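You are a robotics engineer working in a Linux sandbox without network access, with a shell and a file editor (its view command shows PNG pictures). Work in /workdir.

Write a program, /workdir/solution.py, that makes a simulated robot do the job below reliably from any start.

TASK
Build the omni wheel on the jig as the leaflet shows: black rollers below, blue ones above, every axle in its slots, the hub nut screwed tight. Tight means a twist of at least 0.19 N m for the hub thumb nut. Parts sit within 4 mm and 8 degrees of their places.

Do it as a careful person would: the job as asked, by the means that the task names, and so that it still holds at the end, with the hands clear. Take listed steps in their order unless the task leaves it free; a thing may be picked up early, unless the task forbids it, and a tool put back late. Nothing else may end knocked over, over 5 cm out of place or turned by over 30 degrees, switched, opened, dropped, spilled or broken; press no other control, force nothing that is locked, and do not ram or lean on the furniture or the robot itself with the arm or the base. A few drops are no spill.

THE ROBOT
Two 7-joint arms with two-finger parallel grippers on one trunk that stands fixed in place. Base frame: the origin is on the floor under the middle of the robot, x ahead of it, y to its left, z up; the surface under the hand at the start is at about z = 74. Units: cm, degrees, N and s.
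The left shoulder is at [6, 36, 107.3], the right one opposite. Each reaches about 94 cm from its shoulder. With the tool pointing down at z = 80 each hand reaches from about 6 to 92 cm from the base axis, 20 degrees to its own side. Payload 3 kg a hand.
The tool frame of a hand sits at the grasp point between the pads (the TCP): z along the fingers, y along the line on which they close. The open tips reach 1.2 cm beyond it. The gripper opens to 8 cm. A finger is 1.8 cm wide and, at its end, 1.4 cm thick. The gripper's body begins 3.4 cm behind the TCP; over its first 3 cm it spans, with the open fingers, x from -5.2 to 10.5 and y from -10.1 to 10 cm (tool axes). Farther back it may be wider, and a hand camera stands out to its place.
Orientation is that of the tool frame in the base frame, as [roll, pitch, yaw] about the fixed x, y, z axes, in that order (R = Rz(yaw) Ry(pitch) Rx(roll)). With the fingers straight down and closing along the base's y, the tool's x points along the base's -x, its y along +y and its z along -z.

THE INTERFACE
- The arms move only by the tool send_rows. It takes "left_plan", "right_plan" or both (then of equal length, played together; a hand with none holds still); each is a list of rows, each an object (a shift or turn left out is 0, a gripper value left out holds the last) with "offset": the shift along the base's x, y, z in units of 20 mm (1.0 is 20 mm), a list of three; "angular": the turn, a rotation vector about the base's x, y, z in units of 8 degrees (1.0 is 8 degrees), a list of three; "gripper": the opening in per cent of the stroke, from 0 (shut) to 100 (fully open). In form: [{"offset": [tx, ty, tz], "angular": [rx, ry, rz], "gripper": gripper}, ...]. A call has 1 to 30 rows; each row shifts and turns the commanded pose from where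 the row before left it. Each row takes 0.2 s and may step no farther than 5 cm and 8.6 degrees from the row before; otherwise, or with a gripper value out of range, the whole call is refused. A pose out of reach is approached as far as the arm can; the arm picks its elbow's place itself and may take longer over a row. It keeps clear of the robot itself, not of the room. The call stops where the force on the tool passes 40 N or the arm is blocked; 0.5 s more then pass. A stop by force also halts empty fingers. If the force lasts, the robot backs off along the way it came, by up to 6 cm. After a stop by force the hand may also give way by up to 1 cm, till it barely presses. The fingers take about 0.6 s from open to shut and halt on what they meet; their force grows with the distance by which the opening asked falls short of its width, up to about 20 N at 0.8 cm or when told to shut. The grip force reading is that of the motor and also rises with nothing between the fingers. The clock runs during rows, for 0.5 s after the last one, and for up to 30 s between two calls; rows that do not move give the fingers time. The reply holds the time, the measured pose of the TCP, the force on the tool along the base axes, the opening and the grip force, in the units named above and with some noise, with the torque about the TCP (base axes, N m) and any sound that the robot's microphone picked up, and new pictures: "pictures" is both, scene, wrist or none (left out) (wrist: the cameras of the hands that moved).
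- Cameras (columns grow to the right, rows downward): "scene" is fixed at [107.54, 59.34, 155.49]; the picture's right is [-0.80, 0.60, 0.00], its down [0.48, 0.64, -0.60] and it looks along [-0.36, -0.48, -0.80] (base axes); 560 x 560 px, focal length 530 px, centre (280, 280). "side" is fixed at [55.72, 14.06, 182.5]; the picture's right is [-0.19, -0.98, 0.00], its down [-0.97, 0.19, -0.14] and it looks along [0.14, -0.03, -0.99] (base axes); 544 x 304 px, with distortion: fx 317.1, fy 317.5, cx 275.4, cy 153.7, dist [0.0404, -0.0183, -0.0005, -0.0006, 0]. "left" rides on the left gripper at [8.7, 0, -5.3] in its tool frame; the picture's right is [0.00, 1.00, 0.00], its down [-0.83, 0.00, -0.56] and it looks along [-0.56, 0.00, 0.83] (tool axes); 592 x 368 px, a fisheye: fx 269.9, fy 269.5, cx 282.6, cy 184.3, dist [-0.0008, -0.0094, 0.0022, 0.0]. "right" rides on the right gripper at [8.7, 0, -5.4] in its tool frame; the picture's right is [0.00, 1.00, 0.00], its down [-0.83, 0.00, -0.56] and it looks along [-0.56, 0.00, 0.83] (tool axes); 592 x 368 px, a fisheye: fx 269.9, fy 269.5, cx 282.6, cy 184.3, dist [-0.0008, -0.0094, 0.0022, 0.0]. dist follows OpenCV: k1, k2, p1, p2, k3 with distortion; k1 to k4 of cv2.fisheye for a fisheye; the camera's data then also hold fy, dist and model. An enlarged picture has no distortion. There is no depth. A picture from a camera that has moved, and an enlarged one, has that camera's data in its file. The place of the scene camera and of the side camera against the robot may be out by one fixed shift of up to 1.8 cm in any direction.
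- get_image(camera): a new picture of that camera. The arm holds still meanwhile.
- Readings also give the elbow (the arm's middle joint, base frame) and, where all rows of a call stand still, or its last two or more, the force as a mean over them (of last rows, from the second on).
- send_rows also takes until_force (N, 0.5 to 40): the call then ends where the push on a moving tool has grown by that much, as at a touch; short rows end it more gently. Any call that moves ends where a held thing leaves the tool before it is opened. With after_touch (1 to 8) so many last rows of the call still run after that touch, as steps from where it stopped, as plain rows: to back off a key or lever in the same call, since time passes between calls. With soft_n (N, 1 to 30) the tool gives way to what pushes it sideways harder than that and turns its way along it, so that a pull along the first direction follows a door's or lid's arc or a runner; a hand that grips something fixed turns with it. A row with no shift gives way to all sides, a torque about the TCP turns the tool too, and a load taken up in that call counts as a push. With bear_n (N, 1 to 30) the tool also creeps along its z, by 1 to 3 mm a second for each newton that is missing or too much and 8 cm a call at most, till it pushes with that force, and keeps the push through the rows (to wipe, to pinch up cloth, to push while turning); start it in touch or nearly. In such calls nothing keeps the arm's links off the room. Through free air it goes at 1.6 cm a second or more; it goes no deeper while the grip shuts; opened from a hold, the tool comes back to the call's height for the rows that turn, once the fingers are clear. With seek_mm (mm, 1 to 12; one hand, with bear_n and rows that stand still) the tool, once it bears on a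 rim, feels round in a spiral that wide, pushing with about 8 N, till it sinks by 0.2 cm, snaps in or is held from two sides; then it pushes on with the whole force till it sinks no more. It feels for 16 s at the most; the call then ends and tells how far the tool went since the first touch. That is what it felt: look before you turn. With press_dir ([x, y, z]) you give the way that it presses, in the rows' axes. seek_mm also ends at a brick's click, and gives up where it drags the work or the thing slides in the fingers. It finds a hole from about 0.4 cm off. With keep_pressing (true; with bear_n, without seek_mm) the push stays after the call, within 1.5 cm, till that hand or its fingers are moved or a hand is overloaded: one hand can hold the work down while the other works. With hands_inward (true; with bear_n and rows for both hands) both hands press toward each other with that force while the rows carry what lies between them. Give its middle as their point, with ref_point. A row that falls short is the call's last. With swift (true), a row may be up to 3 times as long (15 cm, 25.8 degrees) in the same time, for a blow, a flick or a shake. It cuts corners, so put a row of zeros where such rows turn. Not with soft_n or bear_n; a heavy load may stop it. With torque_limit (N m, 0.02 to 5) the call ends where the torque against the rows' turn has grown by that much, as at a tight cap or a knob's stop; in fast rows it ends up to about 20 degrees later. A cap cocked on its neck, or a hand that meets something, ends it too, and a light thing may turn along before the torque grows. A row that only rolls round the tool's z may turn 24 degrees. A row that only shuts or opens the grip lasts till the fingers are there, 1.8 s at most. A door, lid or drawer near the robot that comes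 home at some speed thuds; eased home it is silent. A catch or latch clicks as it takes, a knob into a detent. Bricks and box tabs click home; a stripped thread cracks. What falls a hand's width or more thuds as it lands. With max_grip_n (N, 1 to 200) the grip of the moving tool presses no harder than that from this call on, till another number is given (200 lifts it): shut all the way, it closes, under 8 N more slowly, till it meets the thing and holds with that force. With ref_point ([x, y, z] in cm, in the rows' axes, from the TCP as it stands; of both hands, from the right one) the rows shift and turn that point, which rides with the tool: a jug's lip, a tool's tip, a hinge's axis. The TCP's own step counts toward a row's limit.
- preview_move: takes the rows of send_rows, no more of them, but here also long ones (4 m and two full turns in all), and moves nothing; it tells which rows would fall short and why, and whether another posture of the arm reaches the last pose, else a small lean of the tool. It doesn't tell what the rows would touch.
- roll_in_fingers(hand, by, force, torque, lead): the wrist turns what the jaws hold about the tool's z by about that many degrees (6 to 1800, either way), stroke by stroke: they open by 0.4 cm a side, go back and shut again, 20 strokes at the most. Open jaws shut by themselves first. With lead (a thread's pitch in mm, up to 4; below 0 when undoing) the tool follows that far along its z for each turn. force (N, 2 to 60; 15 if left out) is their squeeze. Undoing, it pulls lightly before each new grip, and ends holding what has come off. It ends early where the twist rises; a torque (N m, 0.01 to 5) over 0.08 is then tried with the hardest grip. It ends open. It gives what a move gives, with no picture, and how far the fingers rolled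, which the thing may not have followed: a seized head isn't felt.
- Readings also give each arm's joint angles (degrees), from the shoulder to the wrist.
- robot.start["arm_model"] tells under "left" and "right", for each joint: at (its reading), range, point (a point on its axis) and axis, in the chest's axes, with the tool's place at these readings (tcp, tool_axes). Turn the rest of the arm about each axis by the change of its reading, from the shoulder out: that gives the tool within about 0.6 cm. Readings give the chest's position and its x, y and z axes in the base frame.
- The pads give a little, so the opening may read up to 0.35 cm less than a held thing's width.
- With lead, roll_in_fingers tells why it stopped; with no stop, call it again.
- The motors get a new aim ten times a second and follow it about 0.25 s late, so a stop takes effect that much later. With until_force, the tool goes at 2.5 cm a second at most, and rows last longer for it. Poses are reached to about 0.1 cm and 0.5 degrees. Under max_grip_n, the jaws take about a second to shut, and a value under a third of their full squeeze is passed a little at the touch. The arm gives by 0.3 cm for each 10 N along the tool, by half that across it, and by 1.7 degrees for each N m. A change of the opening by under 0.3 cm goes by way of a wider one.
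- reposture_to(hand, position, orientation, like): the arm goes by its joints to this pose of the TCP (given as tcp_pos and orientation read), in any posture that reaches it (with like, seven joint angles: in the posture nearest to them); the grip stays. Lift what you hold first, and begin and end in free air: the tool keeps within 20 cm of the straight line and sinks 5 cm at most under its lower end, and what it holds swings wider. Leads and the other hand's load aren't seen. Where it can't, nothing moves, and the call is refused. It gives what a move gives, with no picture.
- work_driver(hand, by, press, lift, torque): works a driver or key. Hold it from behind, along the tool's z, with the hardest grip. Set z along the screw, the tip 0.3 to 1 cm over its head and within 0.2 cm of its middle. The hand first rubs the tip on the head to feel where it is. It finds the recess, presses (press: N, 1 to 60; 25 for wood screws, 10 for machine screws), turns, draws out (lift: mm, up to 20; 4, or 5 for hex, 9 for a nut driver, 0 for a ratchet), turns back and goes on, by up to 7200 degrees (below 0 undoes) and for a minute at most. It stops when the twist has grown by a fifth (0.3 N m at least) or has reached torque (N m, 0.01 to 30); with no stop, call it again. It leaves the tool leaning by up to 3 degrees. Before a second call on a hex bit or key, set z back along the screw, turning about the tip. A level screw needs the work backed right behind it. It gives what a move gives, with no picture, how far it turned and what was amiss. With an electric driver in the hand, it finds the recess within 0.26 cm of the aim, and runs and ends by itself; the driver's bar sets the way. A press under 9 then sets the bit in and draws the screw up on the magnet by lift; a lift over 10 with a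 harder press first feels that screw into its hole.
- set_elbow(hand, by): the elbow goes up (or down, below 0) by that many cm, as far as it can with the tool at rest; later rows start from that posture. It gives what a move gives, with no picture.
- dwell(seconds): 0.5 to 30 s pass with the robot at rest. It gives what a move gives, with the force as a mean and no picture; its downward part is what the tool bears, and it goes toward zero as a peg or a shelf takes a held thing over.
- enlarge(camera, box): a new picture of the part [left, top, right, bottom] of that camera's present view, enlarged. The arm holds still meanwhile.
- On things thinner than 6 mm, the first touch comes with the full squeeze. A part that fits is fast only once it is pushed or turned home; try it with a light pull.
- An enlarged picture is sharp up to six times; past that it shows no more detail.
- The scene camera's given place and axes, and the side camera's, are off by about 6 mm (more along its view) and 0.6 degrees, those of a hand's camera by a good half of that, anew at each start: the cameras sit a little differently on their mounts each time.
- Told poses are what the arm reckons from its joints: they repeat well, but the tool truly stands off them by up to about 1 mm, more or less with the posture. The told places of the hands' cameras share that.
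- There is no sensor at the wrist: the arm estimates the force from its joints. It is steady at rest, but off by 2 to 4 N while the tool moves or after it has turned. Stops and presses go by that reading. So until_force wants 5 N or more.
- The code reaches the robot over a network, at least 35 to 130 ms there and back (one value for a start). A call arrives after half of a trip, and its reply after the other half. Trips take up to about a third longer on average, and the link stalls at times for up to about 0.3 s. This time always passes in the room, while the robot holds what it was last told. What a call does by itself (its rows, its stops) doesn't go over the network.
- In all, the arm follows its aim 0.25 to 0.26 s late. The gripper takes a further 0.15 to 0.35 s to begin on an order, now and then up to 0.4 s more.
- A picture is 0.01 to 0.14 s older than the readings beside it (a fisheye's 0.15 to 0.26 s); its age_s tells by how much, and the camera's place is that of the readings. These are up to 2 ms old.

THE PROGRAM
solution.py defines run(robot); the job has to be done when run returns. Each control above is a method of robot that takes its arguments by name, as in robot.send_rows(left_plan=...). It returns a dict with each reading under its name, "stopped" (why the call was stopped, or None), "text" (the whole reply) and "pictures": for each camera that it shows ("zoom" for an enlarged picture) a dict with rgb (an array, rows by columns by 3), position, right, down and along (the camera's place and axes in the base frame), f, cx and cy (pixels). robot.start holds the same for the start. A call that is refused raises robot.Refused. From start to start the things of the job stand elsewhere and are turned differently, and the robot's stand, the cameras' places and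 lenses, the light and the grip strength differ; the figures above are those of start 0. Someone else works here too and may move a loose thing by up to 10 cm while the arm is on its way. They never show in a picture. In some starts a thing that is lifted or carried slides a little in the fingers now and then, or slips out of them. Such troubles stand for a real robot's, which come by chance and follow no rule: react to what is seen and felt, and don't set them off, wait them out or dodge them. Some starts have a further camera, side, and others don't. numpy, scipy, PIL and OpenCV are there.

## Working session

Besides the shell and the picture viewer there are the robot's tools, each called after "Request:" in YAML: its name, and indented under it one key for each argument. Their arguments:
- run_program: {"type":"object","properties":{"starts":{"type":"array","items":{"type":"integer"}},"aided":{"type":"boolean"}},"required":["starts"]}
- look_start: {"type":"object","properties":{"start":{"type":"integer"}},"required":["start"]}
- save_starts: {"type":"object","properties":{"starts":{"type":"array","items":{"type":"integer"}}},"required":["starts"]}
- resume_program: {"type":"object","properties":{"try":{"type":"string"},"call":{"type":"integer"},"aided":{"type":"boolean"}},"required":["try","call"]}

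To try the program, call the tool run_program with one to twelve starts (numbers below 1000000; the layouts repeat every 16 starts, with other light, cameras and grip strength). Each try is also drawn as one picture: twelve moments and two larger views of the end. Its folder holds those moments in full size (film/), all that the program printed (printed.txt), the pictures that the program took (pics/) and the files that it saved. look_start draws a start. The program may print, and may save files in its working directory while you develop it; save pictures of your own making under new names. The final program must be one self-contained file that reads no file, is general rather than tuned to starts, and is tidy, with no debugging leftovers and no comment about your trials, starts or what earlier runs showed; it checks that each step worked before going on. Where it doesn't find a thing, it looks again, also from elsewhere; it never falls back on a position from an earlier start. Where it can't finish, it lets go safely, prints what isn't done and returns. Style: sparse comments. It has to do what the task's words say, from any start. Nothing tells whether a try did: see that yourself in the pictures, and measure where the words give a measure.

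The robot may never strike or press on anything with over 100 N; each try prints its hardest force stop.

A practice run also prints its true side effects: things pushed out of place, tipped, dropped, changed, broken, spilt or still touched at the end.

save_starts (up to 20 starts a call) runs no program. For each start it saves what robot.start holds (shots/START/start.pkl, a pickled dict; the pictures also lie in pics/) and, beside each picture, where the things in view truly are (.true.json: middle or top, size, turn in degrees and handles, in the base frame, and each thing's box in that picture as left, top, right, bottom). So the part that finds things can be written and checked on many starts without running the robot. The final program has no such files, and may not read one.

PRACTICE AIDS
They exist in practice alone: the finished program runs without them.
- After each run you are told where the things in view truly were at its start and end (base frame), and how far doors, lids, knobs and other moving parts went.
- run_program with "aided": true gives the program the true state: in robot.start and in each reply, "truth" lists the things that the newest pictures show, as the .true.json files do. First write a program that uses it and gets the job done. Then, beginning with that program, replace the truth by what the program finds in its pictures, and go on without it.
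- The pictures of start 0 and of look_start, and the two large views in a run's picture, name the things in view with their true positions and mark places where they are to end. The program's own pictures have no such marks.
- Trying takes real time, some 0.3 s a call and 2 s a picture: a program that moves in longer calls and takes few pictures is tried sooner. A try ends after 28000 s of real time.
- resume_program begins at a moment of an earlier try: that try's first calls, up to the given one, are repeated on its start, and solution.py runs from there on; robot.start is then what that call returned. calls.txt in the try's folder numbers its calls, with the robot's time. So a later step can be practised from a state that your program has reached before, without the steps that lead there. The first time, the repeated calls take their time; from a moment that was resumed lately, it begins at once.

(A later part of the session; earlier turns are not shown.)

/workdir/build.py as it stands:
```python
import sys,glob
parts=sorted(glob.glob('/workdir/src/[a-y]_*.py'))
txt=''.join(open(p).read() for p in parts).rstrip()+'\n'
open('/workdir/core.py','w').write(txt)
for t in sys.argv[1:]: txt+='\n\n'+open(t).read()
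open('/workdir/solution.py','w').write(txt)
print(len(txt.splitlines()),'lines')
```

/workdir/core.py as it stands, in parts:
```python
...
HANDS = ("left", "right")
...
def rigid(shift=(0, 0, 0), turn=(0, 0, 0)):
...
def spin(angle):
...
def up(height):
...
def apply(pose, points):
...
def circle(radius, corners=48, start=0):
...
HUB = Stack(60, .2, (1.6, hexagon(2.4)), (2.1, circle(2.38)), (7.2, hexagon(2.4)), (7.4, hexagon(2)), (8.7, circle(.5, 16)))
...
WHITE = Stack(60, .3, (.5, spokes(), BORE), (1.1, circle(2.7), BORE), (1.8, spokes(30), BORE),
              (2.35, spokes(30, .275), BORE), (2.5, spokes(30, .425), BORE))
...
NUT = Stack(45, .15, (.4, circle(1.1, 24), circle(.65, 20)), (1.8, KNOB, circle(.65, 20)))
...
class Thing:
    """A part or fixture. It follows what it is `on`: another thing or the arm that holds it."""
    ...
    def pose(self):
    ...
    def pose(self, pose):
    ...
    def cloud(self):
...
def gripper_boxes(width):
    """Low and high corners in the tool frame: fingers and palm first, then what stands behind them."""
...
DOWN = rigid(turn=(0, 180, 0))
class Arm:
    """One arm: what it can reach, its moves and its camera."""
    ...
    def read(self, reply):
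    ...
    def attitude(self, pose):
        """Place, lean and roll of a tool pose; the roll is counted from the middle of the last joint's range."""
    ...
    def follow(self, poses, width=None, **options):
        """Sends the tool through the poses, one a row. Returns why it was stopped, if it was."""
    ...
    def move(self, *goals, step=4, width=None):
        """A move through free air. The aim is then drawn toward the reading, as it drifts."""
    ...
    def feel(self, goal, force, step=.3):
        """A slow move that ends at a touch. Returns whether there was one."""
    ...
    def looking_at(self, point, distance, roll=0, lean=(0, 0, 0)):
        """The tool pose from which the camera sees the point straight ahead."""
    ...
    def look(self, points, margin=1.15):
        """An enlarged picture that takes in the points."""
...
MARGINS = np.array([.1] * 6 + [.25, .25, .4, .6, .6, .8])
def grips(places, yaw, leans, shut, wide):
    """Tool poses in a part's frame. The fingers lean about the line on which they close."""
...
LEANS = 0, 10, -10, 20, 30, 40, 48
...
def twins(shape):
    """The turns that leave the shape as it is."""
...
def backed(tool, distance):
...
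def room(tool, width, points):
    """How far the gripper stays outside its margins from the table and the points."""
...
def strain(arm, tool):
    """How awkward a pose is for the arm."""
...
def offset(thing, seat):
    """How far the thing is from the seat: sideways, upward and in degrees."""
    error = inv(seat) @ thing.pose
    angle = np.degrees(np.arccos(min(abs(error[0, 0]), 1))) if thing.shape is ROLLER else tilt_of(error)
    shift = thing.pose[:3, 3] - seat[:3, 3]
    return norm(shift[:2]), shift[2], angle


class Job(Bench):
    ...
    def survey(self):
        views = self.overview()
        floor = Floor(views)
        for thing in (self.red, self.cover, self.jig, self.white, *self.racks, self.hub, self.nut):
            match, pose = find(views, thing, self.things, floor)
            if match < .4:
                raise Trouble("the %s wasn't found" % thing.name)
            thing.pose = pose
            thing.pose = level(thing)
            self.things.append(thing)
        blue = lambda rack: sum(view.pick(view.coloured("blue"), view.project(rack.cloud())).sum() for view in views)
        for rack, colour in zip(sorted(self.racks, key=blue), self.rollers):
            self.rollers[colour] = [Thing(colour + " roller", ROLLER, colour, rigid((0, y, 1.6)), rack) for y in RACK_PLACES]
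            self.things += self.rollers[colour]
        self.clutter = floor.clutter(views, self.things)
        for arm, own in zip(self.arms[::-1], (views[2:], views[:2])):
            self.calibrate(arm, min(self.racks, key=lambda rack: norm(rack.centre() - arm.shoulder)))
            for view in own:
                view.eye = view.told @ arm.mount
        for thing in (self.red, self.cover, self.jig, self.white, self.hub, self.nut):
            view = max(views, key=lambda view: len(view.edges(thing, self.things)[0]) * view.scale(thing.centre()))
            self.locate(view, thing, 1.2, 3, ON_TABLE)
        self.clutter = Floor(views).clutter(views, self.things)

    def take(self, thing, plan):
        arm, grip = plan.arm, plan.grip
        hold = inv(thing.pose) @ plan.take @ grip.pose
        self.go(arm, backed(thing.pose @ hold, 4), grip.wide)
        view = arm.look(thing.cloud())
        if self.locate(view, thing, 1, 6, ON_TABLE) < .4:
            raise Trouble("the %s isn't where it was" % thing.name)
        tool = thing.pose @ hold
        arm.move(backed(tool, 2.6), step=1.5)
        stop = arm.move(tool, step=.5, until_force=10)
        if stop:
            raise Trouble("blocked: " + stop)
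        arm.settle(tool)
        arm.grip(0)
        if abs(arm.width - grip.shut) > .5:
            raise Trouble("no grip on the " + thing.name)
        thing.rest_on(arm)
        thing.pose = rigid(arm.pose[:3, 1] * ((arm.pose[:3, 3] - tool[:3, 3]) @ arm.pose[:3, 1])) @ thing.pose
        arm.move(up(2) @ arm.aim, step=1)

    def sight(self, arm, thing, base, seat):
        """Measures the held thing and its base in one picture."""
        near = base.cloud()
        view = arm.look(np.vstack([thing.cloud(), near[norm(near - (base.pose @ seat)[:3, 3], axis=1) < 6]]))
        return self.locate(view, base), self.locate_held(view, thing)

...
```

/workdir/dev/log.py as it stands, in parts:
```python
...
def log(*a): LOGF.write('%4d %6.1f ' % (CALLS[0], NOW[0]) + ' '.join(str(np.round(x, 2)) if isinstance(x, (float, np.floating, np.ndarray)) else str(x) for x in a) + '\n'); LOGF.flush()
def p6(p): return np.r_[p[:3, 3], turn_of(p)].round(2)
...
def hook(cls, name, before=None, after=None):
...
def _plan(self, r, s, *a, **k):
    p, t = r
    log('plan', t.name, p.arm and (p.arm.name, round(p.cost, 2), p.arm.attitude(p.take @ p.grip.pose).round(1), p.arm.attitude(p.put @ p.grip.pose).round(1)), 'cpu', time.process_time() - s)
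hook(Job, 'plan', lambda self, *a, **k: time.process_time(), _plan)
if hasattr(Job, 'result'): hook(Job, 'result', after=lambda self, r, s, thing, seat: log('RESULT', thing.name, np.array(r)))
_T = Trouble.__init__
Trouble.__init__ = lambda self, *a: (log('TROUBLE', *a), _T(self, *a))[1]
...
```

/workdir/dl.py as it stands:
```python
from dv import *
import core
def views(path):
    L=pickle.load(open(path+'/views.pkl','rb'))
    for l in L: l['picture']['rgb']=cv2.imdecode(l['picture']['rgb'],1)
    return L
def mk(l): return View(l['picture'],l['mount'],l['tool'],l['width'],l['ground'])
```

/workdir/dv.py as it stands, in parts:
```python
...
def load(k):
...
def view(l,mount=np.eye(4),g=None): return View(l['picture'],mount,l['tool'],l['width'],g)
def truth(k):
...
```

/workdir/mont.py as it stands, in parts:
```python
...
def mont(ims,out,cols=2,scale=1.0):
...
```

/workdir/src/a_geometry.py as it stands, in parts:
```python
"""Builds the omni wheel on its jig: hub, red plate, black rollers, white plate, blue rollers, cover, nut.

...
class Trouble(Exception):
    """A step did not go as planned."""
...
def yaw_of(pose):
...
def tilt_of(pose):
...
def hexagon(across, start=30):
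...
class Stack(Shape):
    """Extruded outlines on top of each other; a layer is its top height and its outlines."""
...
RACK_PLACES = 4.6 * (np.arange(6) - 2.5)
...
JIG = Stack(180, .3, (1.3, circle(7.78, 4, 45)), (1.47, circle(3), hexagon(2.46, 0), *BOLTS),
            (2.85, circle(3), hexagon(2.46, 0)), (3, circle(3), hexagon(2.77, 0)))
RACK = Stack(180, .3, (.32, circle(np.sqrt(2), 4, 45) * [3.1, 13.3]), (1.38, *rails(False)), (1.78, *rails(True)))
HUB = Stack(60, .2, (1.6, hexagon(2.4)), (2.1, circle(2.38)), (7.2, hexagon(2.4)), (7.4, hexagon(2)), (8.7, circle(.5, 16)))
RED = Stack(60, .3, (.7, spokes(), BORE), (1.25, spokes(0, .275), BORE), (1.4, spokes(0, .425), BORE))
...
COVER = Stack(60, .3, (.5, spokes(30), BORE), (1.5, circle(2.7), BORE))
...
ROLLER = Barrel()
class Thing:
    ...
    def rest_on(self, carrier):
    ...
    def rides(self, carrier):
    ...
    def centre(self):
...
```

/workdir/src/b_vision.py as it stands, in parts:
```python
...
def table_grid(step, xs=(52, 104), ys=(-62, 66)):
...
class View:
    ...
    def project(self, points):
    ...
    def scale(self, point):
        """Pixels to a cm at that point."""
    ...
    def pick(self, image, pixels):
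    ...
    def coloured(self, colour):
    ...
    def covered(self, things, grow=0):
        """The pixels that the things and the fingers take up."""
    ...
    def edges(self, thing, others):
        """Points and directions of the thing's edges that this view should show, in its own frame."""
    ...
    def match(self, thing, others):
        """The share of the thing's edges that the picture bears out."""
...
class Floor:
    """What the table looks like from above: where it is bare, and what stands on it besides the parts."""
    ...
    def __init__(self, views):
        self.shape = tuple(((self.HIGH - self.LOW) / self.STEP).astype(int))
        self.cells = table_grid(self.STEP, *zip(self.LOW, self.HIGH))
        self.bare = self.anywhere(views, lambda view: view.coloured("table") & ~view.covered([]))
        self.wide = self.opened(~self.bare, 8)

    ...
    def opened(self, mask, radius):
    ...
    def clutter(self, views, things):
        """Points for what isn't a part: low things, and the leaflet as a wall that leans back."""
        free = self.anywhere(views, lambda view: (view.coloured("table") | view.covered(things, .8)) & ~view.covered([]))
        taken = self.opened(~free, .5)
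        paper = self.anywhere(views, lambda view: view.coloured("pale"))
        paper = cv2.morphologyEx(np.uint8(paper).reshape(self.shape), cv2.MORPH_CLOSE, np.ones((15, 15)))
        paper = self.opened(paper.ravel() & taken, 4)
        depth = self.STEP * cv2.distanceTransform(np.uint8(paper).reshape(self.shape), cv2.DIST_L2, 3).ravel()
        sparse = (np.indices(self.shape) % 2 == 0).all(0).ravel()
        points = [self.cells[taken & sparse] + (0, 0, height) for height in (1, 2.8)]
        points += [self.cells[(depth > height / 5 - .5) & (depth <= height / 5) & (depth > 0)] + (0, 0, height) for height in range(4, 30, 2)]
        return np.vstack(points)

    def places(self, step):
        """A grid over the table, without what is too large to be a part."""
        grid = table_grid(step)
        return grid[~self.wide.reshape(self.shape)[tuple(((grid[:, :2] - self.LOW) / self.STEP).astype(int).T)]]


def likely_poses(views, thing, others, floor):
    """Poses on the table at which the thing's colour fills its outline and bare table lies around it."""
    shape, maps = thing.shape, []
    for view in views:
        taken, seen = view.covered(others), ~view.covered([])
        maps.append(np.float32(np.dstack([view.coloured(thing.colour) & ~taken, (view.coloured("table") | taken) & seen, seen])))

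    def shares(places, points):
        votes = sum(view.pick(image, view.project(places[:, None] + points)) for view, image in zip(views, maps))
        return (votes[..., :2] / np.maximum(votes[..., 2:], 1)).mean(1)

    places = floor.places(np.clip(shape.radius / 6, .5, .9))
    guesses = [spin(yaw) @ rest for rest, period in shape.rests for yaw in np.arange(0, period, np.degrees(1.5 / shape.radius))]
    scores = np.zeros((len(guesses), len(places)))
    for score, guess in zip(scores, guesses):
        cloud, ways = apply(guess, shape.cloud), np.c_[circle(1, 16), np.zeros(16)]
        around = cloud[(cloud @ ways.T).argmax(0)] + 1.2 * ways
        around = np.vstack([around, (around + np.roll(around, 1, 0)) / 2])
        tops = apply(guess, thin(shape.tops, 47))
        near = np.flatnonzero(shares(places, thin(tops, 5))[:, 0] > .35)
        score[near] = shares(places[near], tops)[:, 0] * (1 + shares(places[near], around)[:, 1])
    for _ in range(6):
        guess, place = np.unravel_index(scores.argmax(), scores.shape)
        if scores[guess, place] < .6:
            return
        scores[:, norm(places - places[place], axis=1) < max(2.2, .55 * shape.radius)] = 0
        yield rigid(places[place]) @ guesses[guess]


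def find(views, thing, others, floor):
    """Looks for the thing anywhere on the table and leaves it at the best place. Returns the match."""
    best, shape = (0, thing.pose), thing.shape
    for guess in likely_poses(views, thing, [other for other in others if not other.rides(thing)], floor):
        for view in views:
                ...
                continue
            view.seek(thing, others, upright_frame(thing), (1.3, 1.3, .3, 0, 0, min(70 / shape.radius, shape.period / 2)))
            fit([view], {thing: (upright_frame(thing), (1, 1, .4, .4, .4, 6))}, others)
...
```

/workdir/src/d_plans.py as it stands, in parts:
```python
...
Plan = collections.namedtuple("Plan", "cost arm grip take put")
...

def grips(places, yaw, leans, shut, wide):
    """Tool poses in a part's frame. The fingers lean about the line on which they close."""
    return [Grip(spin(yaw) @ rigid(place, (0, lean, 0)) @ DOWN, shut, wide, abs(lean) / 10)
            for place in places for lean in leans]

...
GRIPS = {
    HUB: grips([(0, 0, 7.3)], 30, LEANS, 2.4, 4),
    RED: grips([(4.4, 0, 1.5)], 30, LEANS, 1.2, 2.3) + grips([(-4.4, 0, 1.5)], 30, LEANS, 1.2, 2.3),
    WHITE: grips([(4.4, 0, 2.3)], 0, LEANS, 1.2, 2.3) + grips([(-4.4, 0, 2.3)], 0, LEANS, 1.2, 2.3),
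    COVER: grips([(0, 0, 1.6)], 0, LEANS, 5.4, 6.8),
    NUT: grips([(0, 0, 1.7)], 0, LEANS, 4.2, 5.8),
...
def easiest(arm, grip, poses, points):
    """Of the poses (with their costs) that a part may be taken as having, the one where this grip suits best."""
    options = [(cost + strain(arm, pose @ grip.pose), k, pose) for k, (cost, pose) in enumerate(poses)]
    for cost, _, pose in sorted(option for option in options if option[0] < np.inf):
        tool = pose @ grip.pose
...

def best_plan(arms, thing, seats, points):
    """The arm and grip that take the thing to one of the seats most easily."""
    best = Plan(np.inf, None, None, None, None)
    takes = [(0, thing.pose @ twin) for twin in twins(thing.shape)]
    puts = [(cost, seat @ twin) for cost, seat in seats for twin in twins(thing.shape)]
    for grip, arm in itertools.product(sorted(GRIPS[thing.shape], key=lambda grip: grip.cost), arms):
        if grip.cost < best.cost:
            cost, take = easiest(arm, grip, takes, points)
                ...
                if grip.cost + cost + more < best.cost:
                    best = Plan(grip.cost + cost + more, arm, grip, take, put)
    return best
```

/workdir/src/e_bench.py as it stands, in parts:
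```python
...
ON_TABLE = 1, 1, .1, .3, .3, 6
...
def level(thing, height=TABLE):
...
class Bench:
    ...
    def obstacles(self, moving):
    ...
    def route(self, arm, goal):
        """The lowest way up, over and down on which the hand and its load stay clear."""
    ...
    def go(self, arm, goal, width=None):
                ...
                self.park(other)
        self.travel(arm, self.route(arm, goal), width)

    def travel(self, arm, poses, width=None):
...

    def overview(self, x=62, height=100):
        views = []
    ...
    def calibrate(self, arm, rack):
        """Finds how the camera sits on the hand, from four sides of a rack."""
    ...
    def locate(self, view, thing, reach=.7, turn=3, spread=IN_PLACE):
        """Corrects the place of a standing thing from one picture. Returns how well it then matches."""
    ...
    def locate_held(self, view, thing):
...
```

```bash
cd /workdir && sed -i 's/(1.3, 1.3, .3, 0, 0, min(70 \/ shape.radius/(1.7, 1.7, .3, 0, 0, min(86 \/ shape.radius/' src/b_vision.py && python3 build.py; export OMP_NUM_THREADS=1; python3 t_rack.py 010_start4 16 17 18 19 20 21 22 23 > /tmp/o1 & python3 t_rack.py 010_start9 24 25 26 27 28 29 30 31 >/tmp/o2; wait; cat /tmp/o1 /tmp/o2 | cut -d' ' -f1,11-; cat > t.py <<'EOF'
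from dl import *
V=[view(l) for l in load(16) if l['tag']=='survey']; T=truth(16); F=Floor(V)
known=[t for n,t in T.items() if n!='hub']; t=Thing('hub',HUB,'pale',np.eye(4))
print(T['hub'].pose[:2,3],[g[:2,3] for g in likely_poses(V,t,known,F)])
EOF
python3 t.py
```

```text
979 lines
010_start4 rack 0.79 rack 0.76 hub 0.80 nut 0.94 [ 89. -37.] 8
16 rack 0.88 rack 0.75 hub 0.40!20.8 nut 0.86 [ 88. -32.] 10
17 rack 0.77 rack 0.84 hub 0.78 nut 0.93 [ 72. -23.] 8
18 rack 0.77 rack 0.76 hub 0.78 nut 0.95 [ 82. -24.] 10
19 rack 0.92 rack 0.87 hub 0.78 nut 0.92 [ 75. -46.] 7
20 rack 0.71 rack 0.90 hub 0.62 nut 0.85 [ 90. -36.] 8
21 rack 0.89 rack 0.75 hub 0.75 nut 0.84 [ 80. -33.] 8
22 rack 0.84 rack 0.88 hub 0.79 nut 0.80 [ 93. -32.] 9
23 rack 0.74 rack 0.84 hub 0.76 nut 0.88 [ 83. -22.] 10
010_start9 rack 0.86 rack 0.74 hub 0.74 nut 0.86 [ 82. -37.] 9
24 rack 0.81 rack 0.77 hub 0.73 nut 0.87 [ 68. -45.] 8
25 rack 0.71 rack 0.68 hub 0.77 nut 0.92 [ 82. -37.] 7
26 rack 0.82 rack 0.74 hub 0.72 nut 0.85 [ 61. -35.] 8
27 rack 0.84 rack 0.90 hub 0.83 nut 0.92 [70.  7.] 9
28 rack 0.88 rack 0.89 hub 0.76 nut 0.88 [ 72. -38.] 7
29 rack 0.87 rack 0.75 hub 0.70 nut 0.87 [ 64. -34.] 8
30 rack 0.83 rack 0.80 hub 0.74 nut 0.95 [ 78. -35.] 10
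31 rack 0.73 rack 0.86 hub 0.69 nut 0.86 [ 75. -34.] 9
[77.6  1.6] [array([ 99., -19.]), array([98.,  2.]), array([ 98.5, -16. ]), array([ 98. , -52.5]), array([98. ,  4.5]), array([98. , -0.5])]
```

```bash
cd /workdir && python3 - <<'EOF'
p='src/b_vision.py'; s=open(p).read()
s=s.replace("""        taken, seen = view.covered(others), ~view.covered([])
        maps.append(np.float32(np.dstack([view.coloured(thing.colour) & ~taken, (view.coloured("table") | taken) & seen, seen])))
""","""        own, seen = view.coloured(thing.colour), ~view.covered([])
        alike = [other for other in others if view.pick(own, view.project(other.cloud())).mean() > .25]
        around = view.coloured("table") | view.covered(others)
        maps.append(np.float32(np.dstack([own & ~view.covered(alike), around & seen, seen])))
""")
s=s.replace("    for _ in range(6):\n        guess, place","    for _ in range(8):\n        guess, place")
s=s.replace("self.wide = self.opened(~self.bare, 8)","self.wide = cv2.dilate(np.uint8(self.opened(~self.bare, 8)).reshape(self.shape), np.ones((7, 7))) > 0")
s=s.replace("~self.wide.reshape(self.shape)[","~self.wide[")
open(p,'w').write(s)
EOF
python3 build.py; python3 t.py; export OMP_NUM_THREADS=1; python3 t_rack.py 010_start4 16 17 18 19 20 21 22 23 > /tmp/o1 & python3 t_rack.py 010_start9 24 25 26 27 28 29 30 31 >/tmp/o2; wait; cat /tmp/o1 /tmp/o2 | cut -d' ' -f1,7- | sed 's/rack //g'
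```

```text
981 lines
[77.6  1.6] [array([77.5,  2. ]), array([ 99., -19.]), array([97.5,  2. ]), array([ 98., -16.]), array([97.5,  4.5]), array([97.5, -0.5]), array([97.5, -3. ]), array([97.5, 15.5])]
010_start4 jig 0.77 whit 0.87 0.79 0.76 hub 0.80 nut 0.94 [ 89. -37.] 9
16 jig 0.82 whit 0.87 0.88 0.75 hub 0.70 nut 0.86 [ 88. -32.] 9
17 jig 0.79 whit 0.87 0.77 0.84 hub 0.78 nut 0.93 [ 72. -23.] 9
18 jig 0.86 whit 0.88 0.77 0.76 hub 0.78 nut 0.95 [ 82. -24.] 9
19 jig 0.82 whit 0.88 0.92 0.87 hub 0.78 nut 0.92 [ 75. -46.] 7
20 jig 0.79 whit 0.87 0.71 0.90 hub 0.62 nut 0.85 [ 90. -36.] 8
21 jig 0.78 whit 0.86 0.89 0.75 hub 0.75 nut 0.84 [ 80. -33.] 8
22 jig 0.82 whit 0.86 0.84 0.88 hub 0.79 nut 0.80 [ 93. -32.] 9
23 jig 0.82 whit 0.87 0.74 0.84 hub 0.76 nut 0.88 [ 83. -22.] 9
010_start9 jig 0.80 whit 0.88 0.86 0.74 hub 0.74 nut 0.86 [ 82. -37.] 8
24 jig 0.79 whit 0.85 0.81 0.77 hub 0.73 nut 0.87 [ 68. -45.] 7
25 jig 0.81 whit 0.88 0.71 0.68 hub 0.77 nut 0.92 [ 82. -37.] 8
26 jig 0.82 whit 0.85 0.82 0.74 hub 0.72 nut 0.85 [ 61. -35.] 9
27 jig 0.85 whit 0.87 0.84 0.90 hub 0.83 nut 0.92 [70.  7.] 8
28 jig 0.85 whit 0.86 0.88 0.89 hub 0.76 nut 0.88 [ 72. -38.] 6
29 jig 0.85 whit 0.82 0.87 0.75 hub 0.70 nut 0.87 [ 64. -34.] 7
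30 jig 0.90 whit 0.86 0.83 0.80 hub 0.74 nut 0.95 [ 78. -35.] 10
31 jig 0.82 whit 0.84 0.73 0.86 hub 0.69 nut 0.86 [ 75. -34.] 9
```

```bash
cd /workdir && cat > t_white.py <<'EOF'
from dl import *
import sys
class R: start=pickle.load(open('shots/0/start.pkl','rb'))
arms=[Arm(R,n) for n in HANDS]
NUTS={16:(88,-32),17:(72,-23),18:(82,-24),19:(75,-46),20:(90,-36),21:(80,-33),22:(93,-32),23:(82,-22),24:(68,-45),25:(82,-38),26:(61,-35),27:(70,8),28:(72,-38),29:(64,-34),30:(79,-35),31:(75,-34)}
for k in map(int,sys.argv[1:]):
    T=truth(k); T['nut']=Thing('nut',NUT,'black',rigid((*NUTS[k],74)))
    V=[view(l) for l in load(k) if l['tag']=='survey']; F=Floor(V); cl=F.clutter(V,list(T.values()))
    hub=T['jig'].pose@up(1.4)@spin(30); T['hub'].pose=hub; T['red'].pose=hub@up(2.1)
    for i in range(6): T['black'+str(i)].pose=hub@up(2.1)@spin(60*i)@rigid((6.4,0,.95),(0,0,90))
    t=T['white']; P=np.vstack([cl]+[x.cloud() for x in T.values() if x is not t])
    print(k,t.pose[:2,3],T['jig'].pose[:2,3])
    for arm in arms:
        for r in (4.4,-4.4):
            row=f'  {arm.name} {r} '
            for g in grips([(r,0,2.3)],0,LEANS,1.2,2.3):
                def best(pose):
                    o=[]
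                    for tw in twins(WHITE):
                        tool=pose@tw@g.pose
                        if strain(arm,tool)<np.inf: o.append(min(room(at,g.wide,P) for at in (tool,backed(tool,1.5),backed(tool,4),up(2)@tool)))
                    return f'{max(o):.1f}' if o else '--'
                row+=f' {g.cost*10:.0f}:{best(t.pose)}/{best(hub@up(3.5))}'
            print(row)
EOF
python3 t_white.py 18 23 29
```

```text
18 [84.9 -8.4] [83.   9.1]
  left 4.4  0:--/0.7 10:--/0.7 10:--/-- 20:--/0.8 30:-0.3/0.7 40:-0.3/0.7 48:-0.3/0.7
  left -4.4  0:--/0.7 10:--/-- 10:--/0.7 20:--/-- 30:--/-0.6 40:--/-0.6 48:--/-0.9
  right 4.4  0:--/-- 10:0.0/-- 10:--/-- 20:-0.1/0.8 30:-0.3/0.7 40:-0.3/0.7 48:-0.3/0.7
  right -4.4  0:--/-- 10:--/-- 10:0.9/-- 20:--/-- 30:--/-- 40:-0.3/-- 48:-0.6/--
23 [81.  -2.3] [78. 14.]
  left 4.4  0:--/0.7 10:-0.1/0.7 10:--/0.7 20:-0.3/0.8 30:-0.6/0.7 40:-0.7/0.7 48:-0.7/0.7
  left -4.4  0:--/0.7 10:--/0.4 10:-0.1/0.7 20:--/-0.3 30:--/-0.6 40:--/-0.6 48:-1.3/-0.9
  right 4.4  0:-0.2/-- 10:-0.1/-- 10:--/-- 20:-0.3/0.8 30:-0.6/0.7 40:-0.7/0.7 48:-0.7/0.7
  right -4.4  0:1.0/-- 10:--/-- 10:0.9/-- 20:--/-- 30:-0.4/-- 40:-0.8/-- 48:-1.3/--
29 [ 87.6 -11.2] [78.  4.]
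  left 4.4  0:--/0.7 10:--/0.7 10:--/0.7 20:--/0.8 30:--/0.7 40:--/0.7 48:--/0.7
  left -4.4  0:--/0.7 10:--/0.4 10:--/0.7 20:--/-0.3 30:--/-0.6 40:--/-0.6 48:--/-0.9
  right 4.4  0:--/0.7 10:-0.3/0.7 10:--/-- 20:-0.7/0.8 30:-1.0/0.7 40:-1.0/0.7 48:-1.3/0.7
  right -4.4  0:--/0.7 10:--/-- 10:-0.3/0.7 20:--/-- 30:--/-0.6 40:--/-0.6 48:--/-0.9
```

```bash
cd /workdir && cat >> t_white.py <<'EOF'
    arm=arms[1]
    for r,lean in ((4.4,0),(4.4,20),(-4.4,-10)):
        g=grips([(r,0,2.3)],0,(lean,),1.2,2.3)[0]
        for tw in twins(WHITE):
            tool=t.pose@tw@g.pose
            if strain(arm,tool)<np.inf:
                L=apply(inv(tool),P); o=[]
                for b,((lo,hi),m) in enumerate(zip(gripper_boxes(2.3),MARGINS)):
                    gap=np.maximum(lo-L,L-hi); d=norm(np.maximum(gap,0),axis=1)+np.minimum(gap.max(1),0)-m
                    o.append((d.min().round(1),b,P[d.argmin()].round(1)))
                print('   ',r,lean,arm.attitude(tool).round(),*min(o,key=lambda x:x[0]))
    im=np.zeros((200,300,3),'uint8')
    for p in P: cv2.circle(im,(int((60-p[1])*2.5),int((120-p[0])*2.5)),0,(255,255,255) if p[2]>78 else (0,int(p[2]-70)*25,0),-1)
    IMS=globals().get('IMS',[])+[im]
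mont(IMS,'v/a.png',3,1.6)
EOF
python3 t_white.py 18 23 29 | grep -v "4.4  0:"
```

```text
18 [84.9 -8.4] [83.   9.1]
    4.4 20 [ 81.  -8.  76.  -3. -20. 106.] -0.1 6 [79.5  2.5 78.9]
    -4.4 -10 [ 81.  -8.  76.  -1. -10. -74.] 0.0 6 [81.2  2.5 79.4]
    -4.4 -10 [ 82. -12.  76.   8.  -6. -11.] 4.1 6 [70.1 -7.8 75.8]
23 [81.  -2.3] [78. 14.]
    4.4 0 [ 77.  -2.  76.   0.   0. 107.] -0.2 6 [78.   7.4 79.6]
    4.4 20 [ 77.  -2.  76.  -1. -20. 107.] -0.3 6 [73.8  7.8 78.9]
    -4.4 -10 [79. -6. 76.  8. -5. -9.] 4.8 6 [65.1 -2.9 75.8]
    -4.4 -10 [ 77.  -2.  76.  -0. -10. -73.] -0.1 6 [76.7  7.8 79.5]
29 [ 87.6 -11.2] [78.  4.]
    4.4 20 [ 83. -12.  76.   2. -20. 124.] -0.7 6 [79.6 -2.6 79.5]
    -4.4 -10 [ 83. -12.  76.   1. -10. -56.] -0.3 6 [79.8 -2.6 79.4]
```

View /workdir/v/a.png

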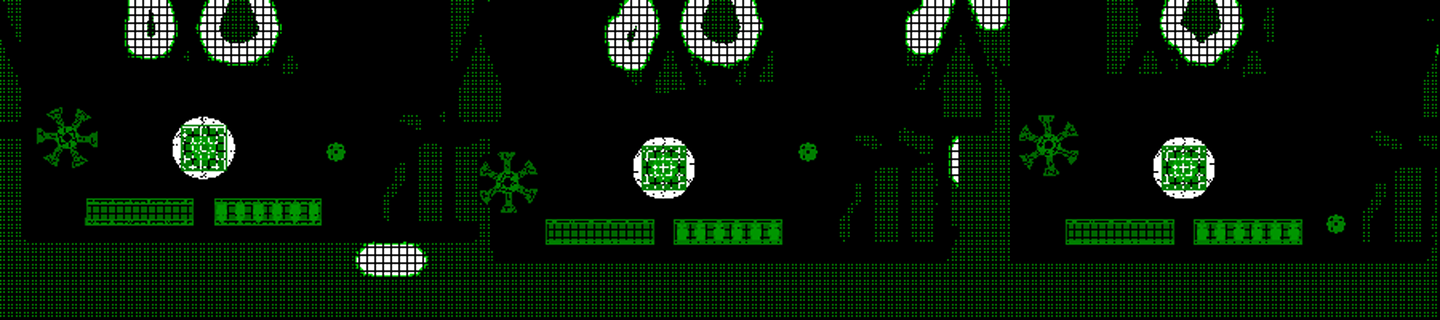

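```bash
cd /workdir && cat > t.py <<'EOF'
from dl import *
ims=[]
for k in (18,20):
    T=truth(k); V=[view(l) for l in load(k) if l['tag']=='survey']; F=Floor(V); cl=F.clutter(V,list(T.values()))
    for v in (V[0],V[1],V[3]):
        im=np.uint8(v.rgb[:,:,::-1]).copy()
        for p,q in zip(cl,v.project(cl)):
            if p[2]==75 or p[2]>77: cv2.circle(im,(int(q[0]),int(q[1])),1,(0,0,255) if p[2]>77 else (255,0,0),-1)
        for x in (90,100,110):
            q=v.project(np.array([[x,-80,74.],[x,80,74]])); cv2.line(im,tuple(np.int32(q[0])),tuple(np.int32(q[1])),(0,255,255),1)
        ims.append(im)
mont(ims,'v/a.png',3,.8)
EOF
python3 t.py
```

```text
(no output)
```

View /workdir/v/a.png

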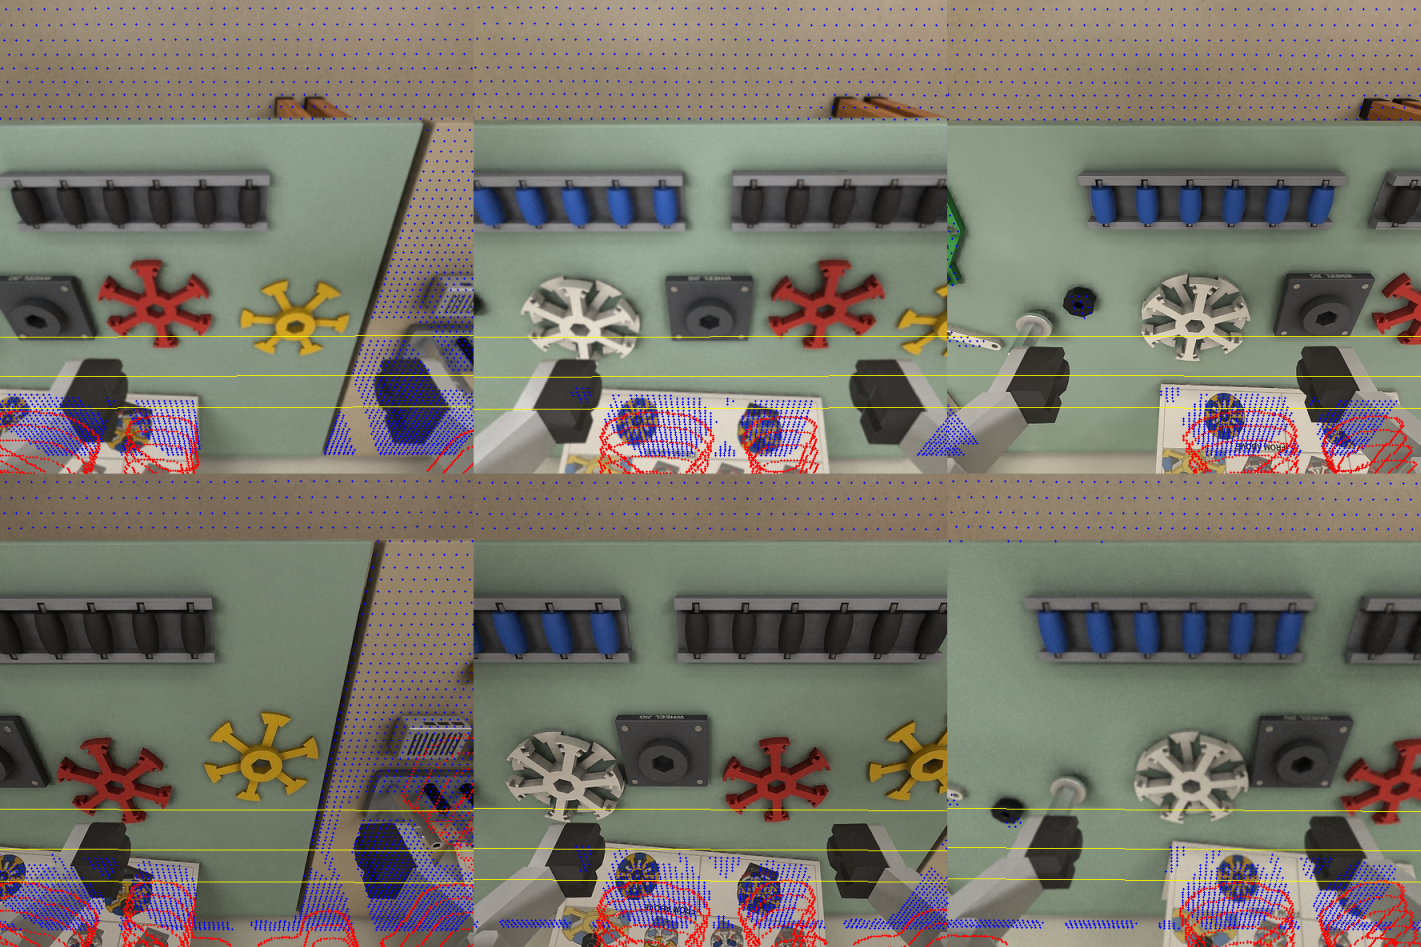

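```bash
cd /workdir && python3 - <<'EOF'
p='src/b_vision.py'; s=open(p).read()
s=s.replace("""(view.coloured("table") | view.covered(things, .8)) & ~view.covered([]))""","""view.coloured("table") & ~view.covered([]) | view.covered(things, .8) & ~view.covered([], .8))""")
s=s.replace("paper = self.opened(paper.ravel() & taken, 4)","paper = self.opened(paper.ravel() & taken & (self.cells[:, 0] > 75), 3)")
open(p,'w').write(s)
p='src/d_plans.py'; s=open(p).read()
s=s.replace("""    HUB: grips([(0, 0, 7.3)], 30, LEANS, 2.4, 4),""","""    HUB: grips([(0, 0, 7.4)], 30, LEANS, 2.4, 4) + grips([(0, 0, 7.7)], 30, LEANS, 2.4, 4, .5),""")
s=s.replace("""    RED: grips([(4.4, 0, 1.5)], 30, LEANS, 1.2, 2.3) + grips([(-4.4, 0, 1.5)], 30, LEANS, 1.2, 2.3),
    WHITE: grips([(4.4, 0, 2.3)], 0, LEANS, 1.2, 2.3) + grips([(-4.4, 0, 2.3)], 0, LEANS, 1.2, 2.3),
""","""    RED: grips([(4.4, 0, 1.6), (-4.4, 0, 1.6)], 30, LEANS, 1.2, 2.3),
    WHITE: grips([(4.4, 0, 2.3), (-4.4, 0, 2.3)], 0, LEANS, 1.2, 2.3) + grips([(4.4, 0, 2.8), (-4.4, 0, 2.8)], 0, LEANS, 1.2, 2.3, 1),
""")
s=s.replace("def grips(places, yaw, leans, shut, wide):","def grips(places, yaw, leans, shut, wide, cost=0):").replace("shut, wide, abs(lean) / 10)","shut, wide, cost + abs(lean) / 10)")
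s=s.replace("""def best_plan(arms, thing, seats, points):
    \"\"\"The arm and grip that take the thing to one of the seats most easily.\"\"\"
    best = Plan(np.inf, None, None, None, None)
    takes = [(0, thing.pose @ twin) for twin in twins(thing.shape)]
    puts = [(cost, seat @ twin) for cost, seat in seats for twin in twins(thing.shape)]
    for grip, arm in itertools.product(sorted(GRIPS[thing.shape], key=lambda grip: grip.cost), arms):
""","""def best_plan(arms, shape, start, seats, points, limit):
    \"\"\"The arm and grip that take a part to one of the seats most easily, if any costs less than the limit.\"\"\"
    best = Plan(limit, None, None, None, None)
    takes = [start @ twin for twin in twins(shape)]
    puts = [seat @ twin for seat in seats for twin in twins(shape)]
    for grip, arm in itertools.product(sorted(GRIPS[shape], key=lambda grip: grip.cost), arms):
""")
s=s.replace("""    \"\"\"Of the poses (with their costs) that a part may be taken as having, the one where this grip suits best.\"\"\"
    options = [(cost + strain(arm, pose @ grip.pose), k, pose) for k, (cost, pose) in enumerate(poses)]
""","""    \"\"\"Of the poses that a part may be taken as having, the one where this grip suits best.\"\"\"
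    options = [(strain(arm, pose @ grip.pose), k, pose) for k, pose in enumerate(poses)]
""")
s=s.replace("""                    best = Plan(grip.cost + cost + more, arm, grip, take, put)
    return best""","""                    best = Plan(grip.cost + cost + more, arm, grip, take, put)
    return best if best.arm else None""")
open(p,'w').write(s)
p='src/e_bench.py'; s=open(p).read()
a=s.index('        self.travel(arm, self.route(arm, goal), width)'); b=s.index('    def overview')
s=s[:a]+'''        arm.move(*self.route(arm, goal), width=width)

    def park(self, arm):
        spot = rigid((40, 46 * arm.side, 102)) @ DOWN
        if norm(arm.aim[:3, 3] - spot[:3, 3]) > 1:
            arm.move(*self.route(arm, spot))

'''+s[b:]
open(p,'w').write(s)
EOF
cat > src/f_job.py <<'EOF'

# ---------------------------------------------------------------- the job

# How high over its seat a part stands when the tight fit begins.
ENTRY = {HUB: 1.6, RED: 5.3, WHITE: 3.9, COVER: 1.4, ROLLER: 1.4, NUT: 0}
LOWER_SEATS = [spin(60 * k) @ rigid((6.4, 0, .95), (0, 0, 90)) for k in range(6)]
UPPER_SEATS = [spin(60 * k + 30) @ rigid((6.4, 0, 2.05), (0, 0, 90)) for k in range(6)]
EASY = 5.5


def offset(thing, seat):
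    """How far the thing is from the seat: sideways, upward and in degrees."""
    error = inv(seat) @ thing.pose
    angle = np.degrees(np.arccos(min(abs(error[0, 0]), 1))) if thing.shape is ROLLER else tilt_of(error)
    shift = thing.pose[:3, 3] - seat[:3, 3]
    return norm(shift[:2]), shift[2], angle


class Job(Bench):
    def __init__(self, robot):
        super().__init__(robot)
        self.jig, self.hub = Thing("jig", JIG, "grey"), Thing("hub", HUB, "pale")
        self.red, self.white = Thing("red plate", RED, "red"), Thing("white plate", WHITE, "pale")
        self.cover, self.nut = Thing("cover", COVER, "yellow"), Thing("nut", NUT, "black")
        self.racks = [Thing("rack", RACK, "any") for _ in range(2)]
        self.rollers = {}

    def survey(self):
        views = self.overview()
        floor = Floor(views)
        for thing in (self.red, self.cover, self.jig, self.white, *self.racks, self.hub, self.nut):
            thing.pose = np.eye(4)
            if thing in self.racks:
                self.things += [Thing("roller", ROLLER, "any", rigid((0, y, 1.6)), thing) for y in RACK_PLACES]
            if find(views, thing, self.things, floor) < .5:
                raise Trouble("the %s wasn't found" % thing.name)
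            thing.pose = level(thing)
            self.things.append(thing)
        blue = lambda rack: sum(view.pick(view.coloured("blue"), view.project(rack.cloud())).sum() for view in views)
        for rack, colour in zip(sorted(self.racks, key=blue), ("black", "blue")):
            self.rollers[colour] = [thing for thing in self.things if thing.on is rack]
            for roller in self.rollers[colour]:
                roller.name, roller.colour = colour + " roller", colour
        self.clutter = floor.clutter(views, self.things)
        for arm, own in zip(self.arms[::-1], (views[2:], views[:2])):
            self.calibrate(arm, min(self.racks, key=lambda rack: norm(rack.centre() - arm.shoulder)))
            for view in own:
                view.eye = view.told @ arm.mount
        for thing in (self.red, self.cover, self.jig, self.white, self.hub, self.nut):
            view = max(views, key=lambda view: len(view.edges(thing, self.things)[0]) * view.scale(thing.centre()))
            self.locate(view, thing, 1.2, 3, ON_TABLE)
        self.clutter = Floor(views).clutter(views, self.things)
        self.read_socket(self.arms[0])

    def read_socket(self, arm):
        """The jig's foot is square, so only a close look tells how its hexagon is turned."""
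        top = apply(self.jig.pose, np.array([0, 0, 3]))
        self.go(arm, arm.looking_at(top, 19, 0))
        view = arm.look(self.jig.cloud(), 1)
        self.locate(view, self.jig)
        ways = [self.jig.pose @ spin(yaw) for yaw in (0, 90)]
        self.socket = [view.match(Thing("socket", SOCKET, "grey", way), []) for way in ways]
        self.jig.pose = ways[np.argmax(self.socket)]

    def take(self, thing, plan):
        arm, grip = plan.arm, plan.grip
        hold = inv(thing.pose) @ plan.take @ grip.pose
        self.go(arm, backed(thing.pose @ hold, 4), grip.wide)
        view = arm.look(thing.cloud())
        if self.locate(view, thing, 1, 6, ON_TABLE) < .5:
            raise Trouble("the %s isn't where it was" % thing.name)
        tool = thing.pose @ hold
        arm.move(backed(tool, 2.6), step=1.5)
        if arm.feel(tool, 10, .5):
            raise Trouble("the fingers were blocked at the " + thing.name)
        arm.grip(0)
        if abs(arm.width - grip.shut) > .5:
            raise Trouble("no grip on the " + thing.name)
        thing.rest_on(arm)
        thing.pose = rigid(arm.pose[:3, 1] * ((arm.pose[:3, 3] - tool[:3, 3]) @ arm.pose[:3, 1])) @ thing.pose
        arm.move(up(2) @ arm.aim, step=1)

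    def picture(self, arm, thing, base, seat):
        near = base.cloud()
        return arm.look(np.vstack([thing.cloud(), near[norm(near - (base.pose @ seat)[:3, 3], axis=1) < 6]]))

    def sight(self, arm, thing, base, seat):
        """Measures the held thing and its base in one picture."""
        view = self.picture(arm, thing, base, seat)
        return self.locate(view, base, .5), self.locate_held(view, thing)

    def result(self, thing, seat):
        return offset(thing, seat)

    def put(self, thing, plan, base, seat):
        arm = plan.arm
        tool = lambda height: up(height) @ base.pose @ seat @ inv(thing.local)
        entry = ENTRY[thing.shape]
        if not any(other.rides(thing) for other in self.things):
            self.go(arm, tool(entry + 2.2))
            self.sight(arm, thing, base, seat)
        for attempt in range(4):
            arm.move(tool(entry + .6), step=1)
            self.sight(arm, thing, base, seat)
            arm.move(tool(entry + .3))
            arm.feel(tool(-.1), 8 + 4 * attempt + 6 * (thing is self.hub))
            if thing is self.nut:
                return
            self.sight(arm, thing, base, seat)
            if self.result(thing, base.pose @ seat)[1] < .25:
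                break
        else:
            raise Trouble("the %s doesn't go into its seat" % thing.name)
        thing.on, thing.local = base, seat
        arm.grip(plan.grip.wide)
        arm.move(backed(arm.aim, 4), step=1.2)
        view = self.picture(arm, thing, base, seat)
        self.locate(view, base, .3)
        self.locate(view, thing, .3, 3, (.2, .2, .3, 3, 3, 3))
        self.result(thing, base.pose @ seat)

    def plan(self, things, seats, limit=EASY):
        best = None, None
        for thing in things:
            plan = best_plan(self.arms, thing.shape, thing.pose, seats, self.obstacles(thing), limit)
            if plan:
                best, limit = (plan, thing), plan.cost
        return best

    def relay(self, thing, seats):
        """Moves the thing to a free spot from which it can be brought to its seat."""
        points = self.obstacles(thing)
        spots = table_grid(2, (54, 90), (-40, 50))
        spots = spots[cKDTree(points[:, :2]).query(spots[:, :2])[0] > thing.shape.radius + 1.2]
        way = norm(spots - thing.pose[:3, 3], axis=1) + norm(spots - seats[0][:3, 3], axis=1)
        best, limit = None, 30
        for spot in spots[np.argsort(way)[:60]]:
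            for yaw in (0, thing.shape.period / 2):
                pose = rigid(spot, (0, 0, yaw))
                onward = best_plan(self.arms, thing.shape, pose, seats, points, min(limit / 2, EASY * 2))
                plan = onward and best_plan(self.arms, thing.shape, thing.pose, [pose], points, limit - 2 * onward.cost)
                if plan:
                    best, limit = plan, plan.cost + 2 * onward.cost - .3
        if best is None:
            raise Trouble("the %s is out of reach" % thing.name)
        self.take(thing, best)
        self.set_down(thing, best, best.put @ inv(best.take) @ thing.pose)

    def set_down(self, thing, plan, pose):
        arm = plan.arm
        self.go(arm, up(2) @ pose @ inv(thing.local))
        self.locate_held(arm.look(thing.cloud()), thing)
        arm.move(up(.8) @ pose @ inv(thing.local), step=1)
        arm.feel(up(-.05) @ pose @ inv(thing.local), 8)
        thing.on, thing.local = None, pose
        arm.grip(plan.grip.wide)
        arm.move(backed(arm.aim, 4), step=1.2)

    def turn_wheel(self, rollers, base, seats, free):
        """Lifts the hub and sets it back turned, so that empty slots come within reach."""
        easy = [self.plan(rollers[:1] + rollers[-1:], [base.pose @ seat])[0] is not None if k in free else True for k, seat in enumerate(seats)]
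        points, best = self.obstacles(self.hub), (np.inf,)
        for steps in (1, -1, 2, -2, 3, -3):
            left = sum(not easy[(k + steps) % 6] for k in free)
            for arm, grip, twin in itertools.product(self.arms, GRIPS[HUB], twins(HUB)):
                takes = [self.hub.pose @ spin(angle) @ twin for angle in np.linspace(0, 60 * steps, 8 * abs(steps) + 1)]
                cost = 6 * left + grip.cost + max(strain(arm, take @ grip.pose) for take in takes)
                if left < len(free) and cost < best[0] and all(room(take @ grip.pose, grip.wide, points) > 0 for take in takes) \
                        and room(takes[0] @ grip.pose, grip.wide, self.obstacles(None)[len(self.clutter):][:0].reshape(0, 3).tolist() and points or self.riders()) > 0:
                    best = cost, Plan(cost, arm, grip, takes[0], takes[-1]), steps
        if len(best) == 1:
            raise Trouble("the wheel can't be turned")
        _, plan, steps = best
        self.note = easy, plan, steps
        seat = up(1.4) @ spin(30 + 60 * round((yaw_of(self.hub.local) - 30) / 60 + steps))
        self.take(self.hub, plan)
        arm = plan.arm
        self.sight(arm, self.hub, self.jig, seat)
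        axis = rigid(self.hub.pose[:3, 3])
        arm.follow([axis @ spin(angle) @ inv(axis) @ arm.aim for angle in np.linspace(0, 60 * steps, 10 * abs(steps) + 1)[1:]])
        self.put(self.hub, plan, self.jig, seat)

    def riders(self):
        return np.vstack([thing.cloud() for thing in self.things if thing.rides(self.hub)])

    def mount(self, things, base, seats):
        free, loose = list(range(len(seats))), list(things)
        while loose:
            places = [base.pose @ seats[k] for k in free]
            plan, thing = self.plan(loose, places, 2.5 if loose[0] is self.nut else EASY)
            if plan is None and loose[0].shape is ROLLER:
                self.turn_wheel(loose, base, seats, free)
                continue
            if plan is None:
                self.relay(loose[0], places)
                plan, thing = self.plan(loose, places, 2 * EASY)
            seat = inv(base.pose) @ plan.put @ inv(plan.take) @ thing.pose
            self.take(thing, plan)
            self.put(thing, plan, base, seat)
            loose.remove(thing)
            free.remove(min(free, key=lambda k: norm(seats[k][:3, 3] - seat[:3, 3])))
        return plan

    def build(self):
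        self.survey()
        self.mount([self.hub], self.jig, [up(1.4) @ spin(30)])
        self.mount([self.red], self.jig, [self.hub.local @ up(2.1)])
        self.red.rest_on(self.hub)
        self.mount(self.rollers["black"], self.red, LOWER_SEATS)
        self.mount([self.white], self.red, [up(1.4)])
        self.mount(self.rollers["blue"], self.white, UPPER_SEATS)
        self.mount([self.cover], self.white, [up(2.5)])
        plan = self.mount([self.nut], self.cover, [up(2.7)])
        for _ in range(3):
            reply = self.robot.roll_in_fingers(hand=plan.arm.name, by=1200, force=15, torque=.3, lead=1.5)
            plan.arm.read(reply)
            plan.arm.aim = plan.arm.pose
            plan.arm.look(self.nut.cloud(), 2)
            if reply["stopped"]:
                break
        plan.arm.grip(7)
        self.things.remove(self.nut)
        plan.arm.move(up(5) @ plan.arm.aim)
        plan.arm.look(self.cover.cloud())
        self.park(plan.arm)


def run(robot):
    Job(robot).build()
EOF
python3 - <<'EOF'
p='/workdir/src/f_job.py'; s=open(p).read()
s=s.replace("self.obstacles(None)[len(self.clutter):][:0].reshape(0, 3).tolist() and points or self.riders()","self.riders()")
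s=s.replace("""        self.take(thing, best)
        self.set_down(thing, best, best.put @ inv(best.take) @ thing.pose)""","""        pose = best.put @ inv(best.take) @ thing.pose
        self.take(thing, best)
        self.set_down(thing, best, pose)""")
open(p,'w').write(s)
p='/workdir/src/a_geometry.py'; s=open(p).read()
s=s.replace("RACK = Stack(180","SOCKET = Stack(60, .15, (2.85, circle(2.2), hexagon(2.46, 0)), (3, circle(2.2), hexagon(2.77, 0)))\nRACK = Stack(180")
open(p,'w').write(s)
p='/workdir/dev/log.py'; s=open(p).read()
s=s.replace("log('plan', t.name, p.arm and","log('plan', t and t.name, p and")
s=s.replace("_T = Trouble","hook(Job,'read_socket',after=lambda self,r,s,arm: log('socket',self.socket,p6(self.jig.pose)))\nhook(Job,'turn_wheel',after=lambda self,r,s,*a: log('TURNED',self.note[0],self.note[2],self.note[1].arm.name,self.note[1].cost))\nhook(Job,'relay',lambda self,*a: log('RELAY'))\n_T = Trouble")
open(p,'w').write(s)
EOF
python3 build.py dev/log.py && python3 -c "import core" && python3 t.py
```

```text
1149 lines
```

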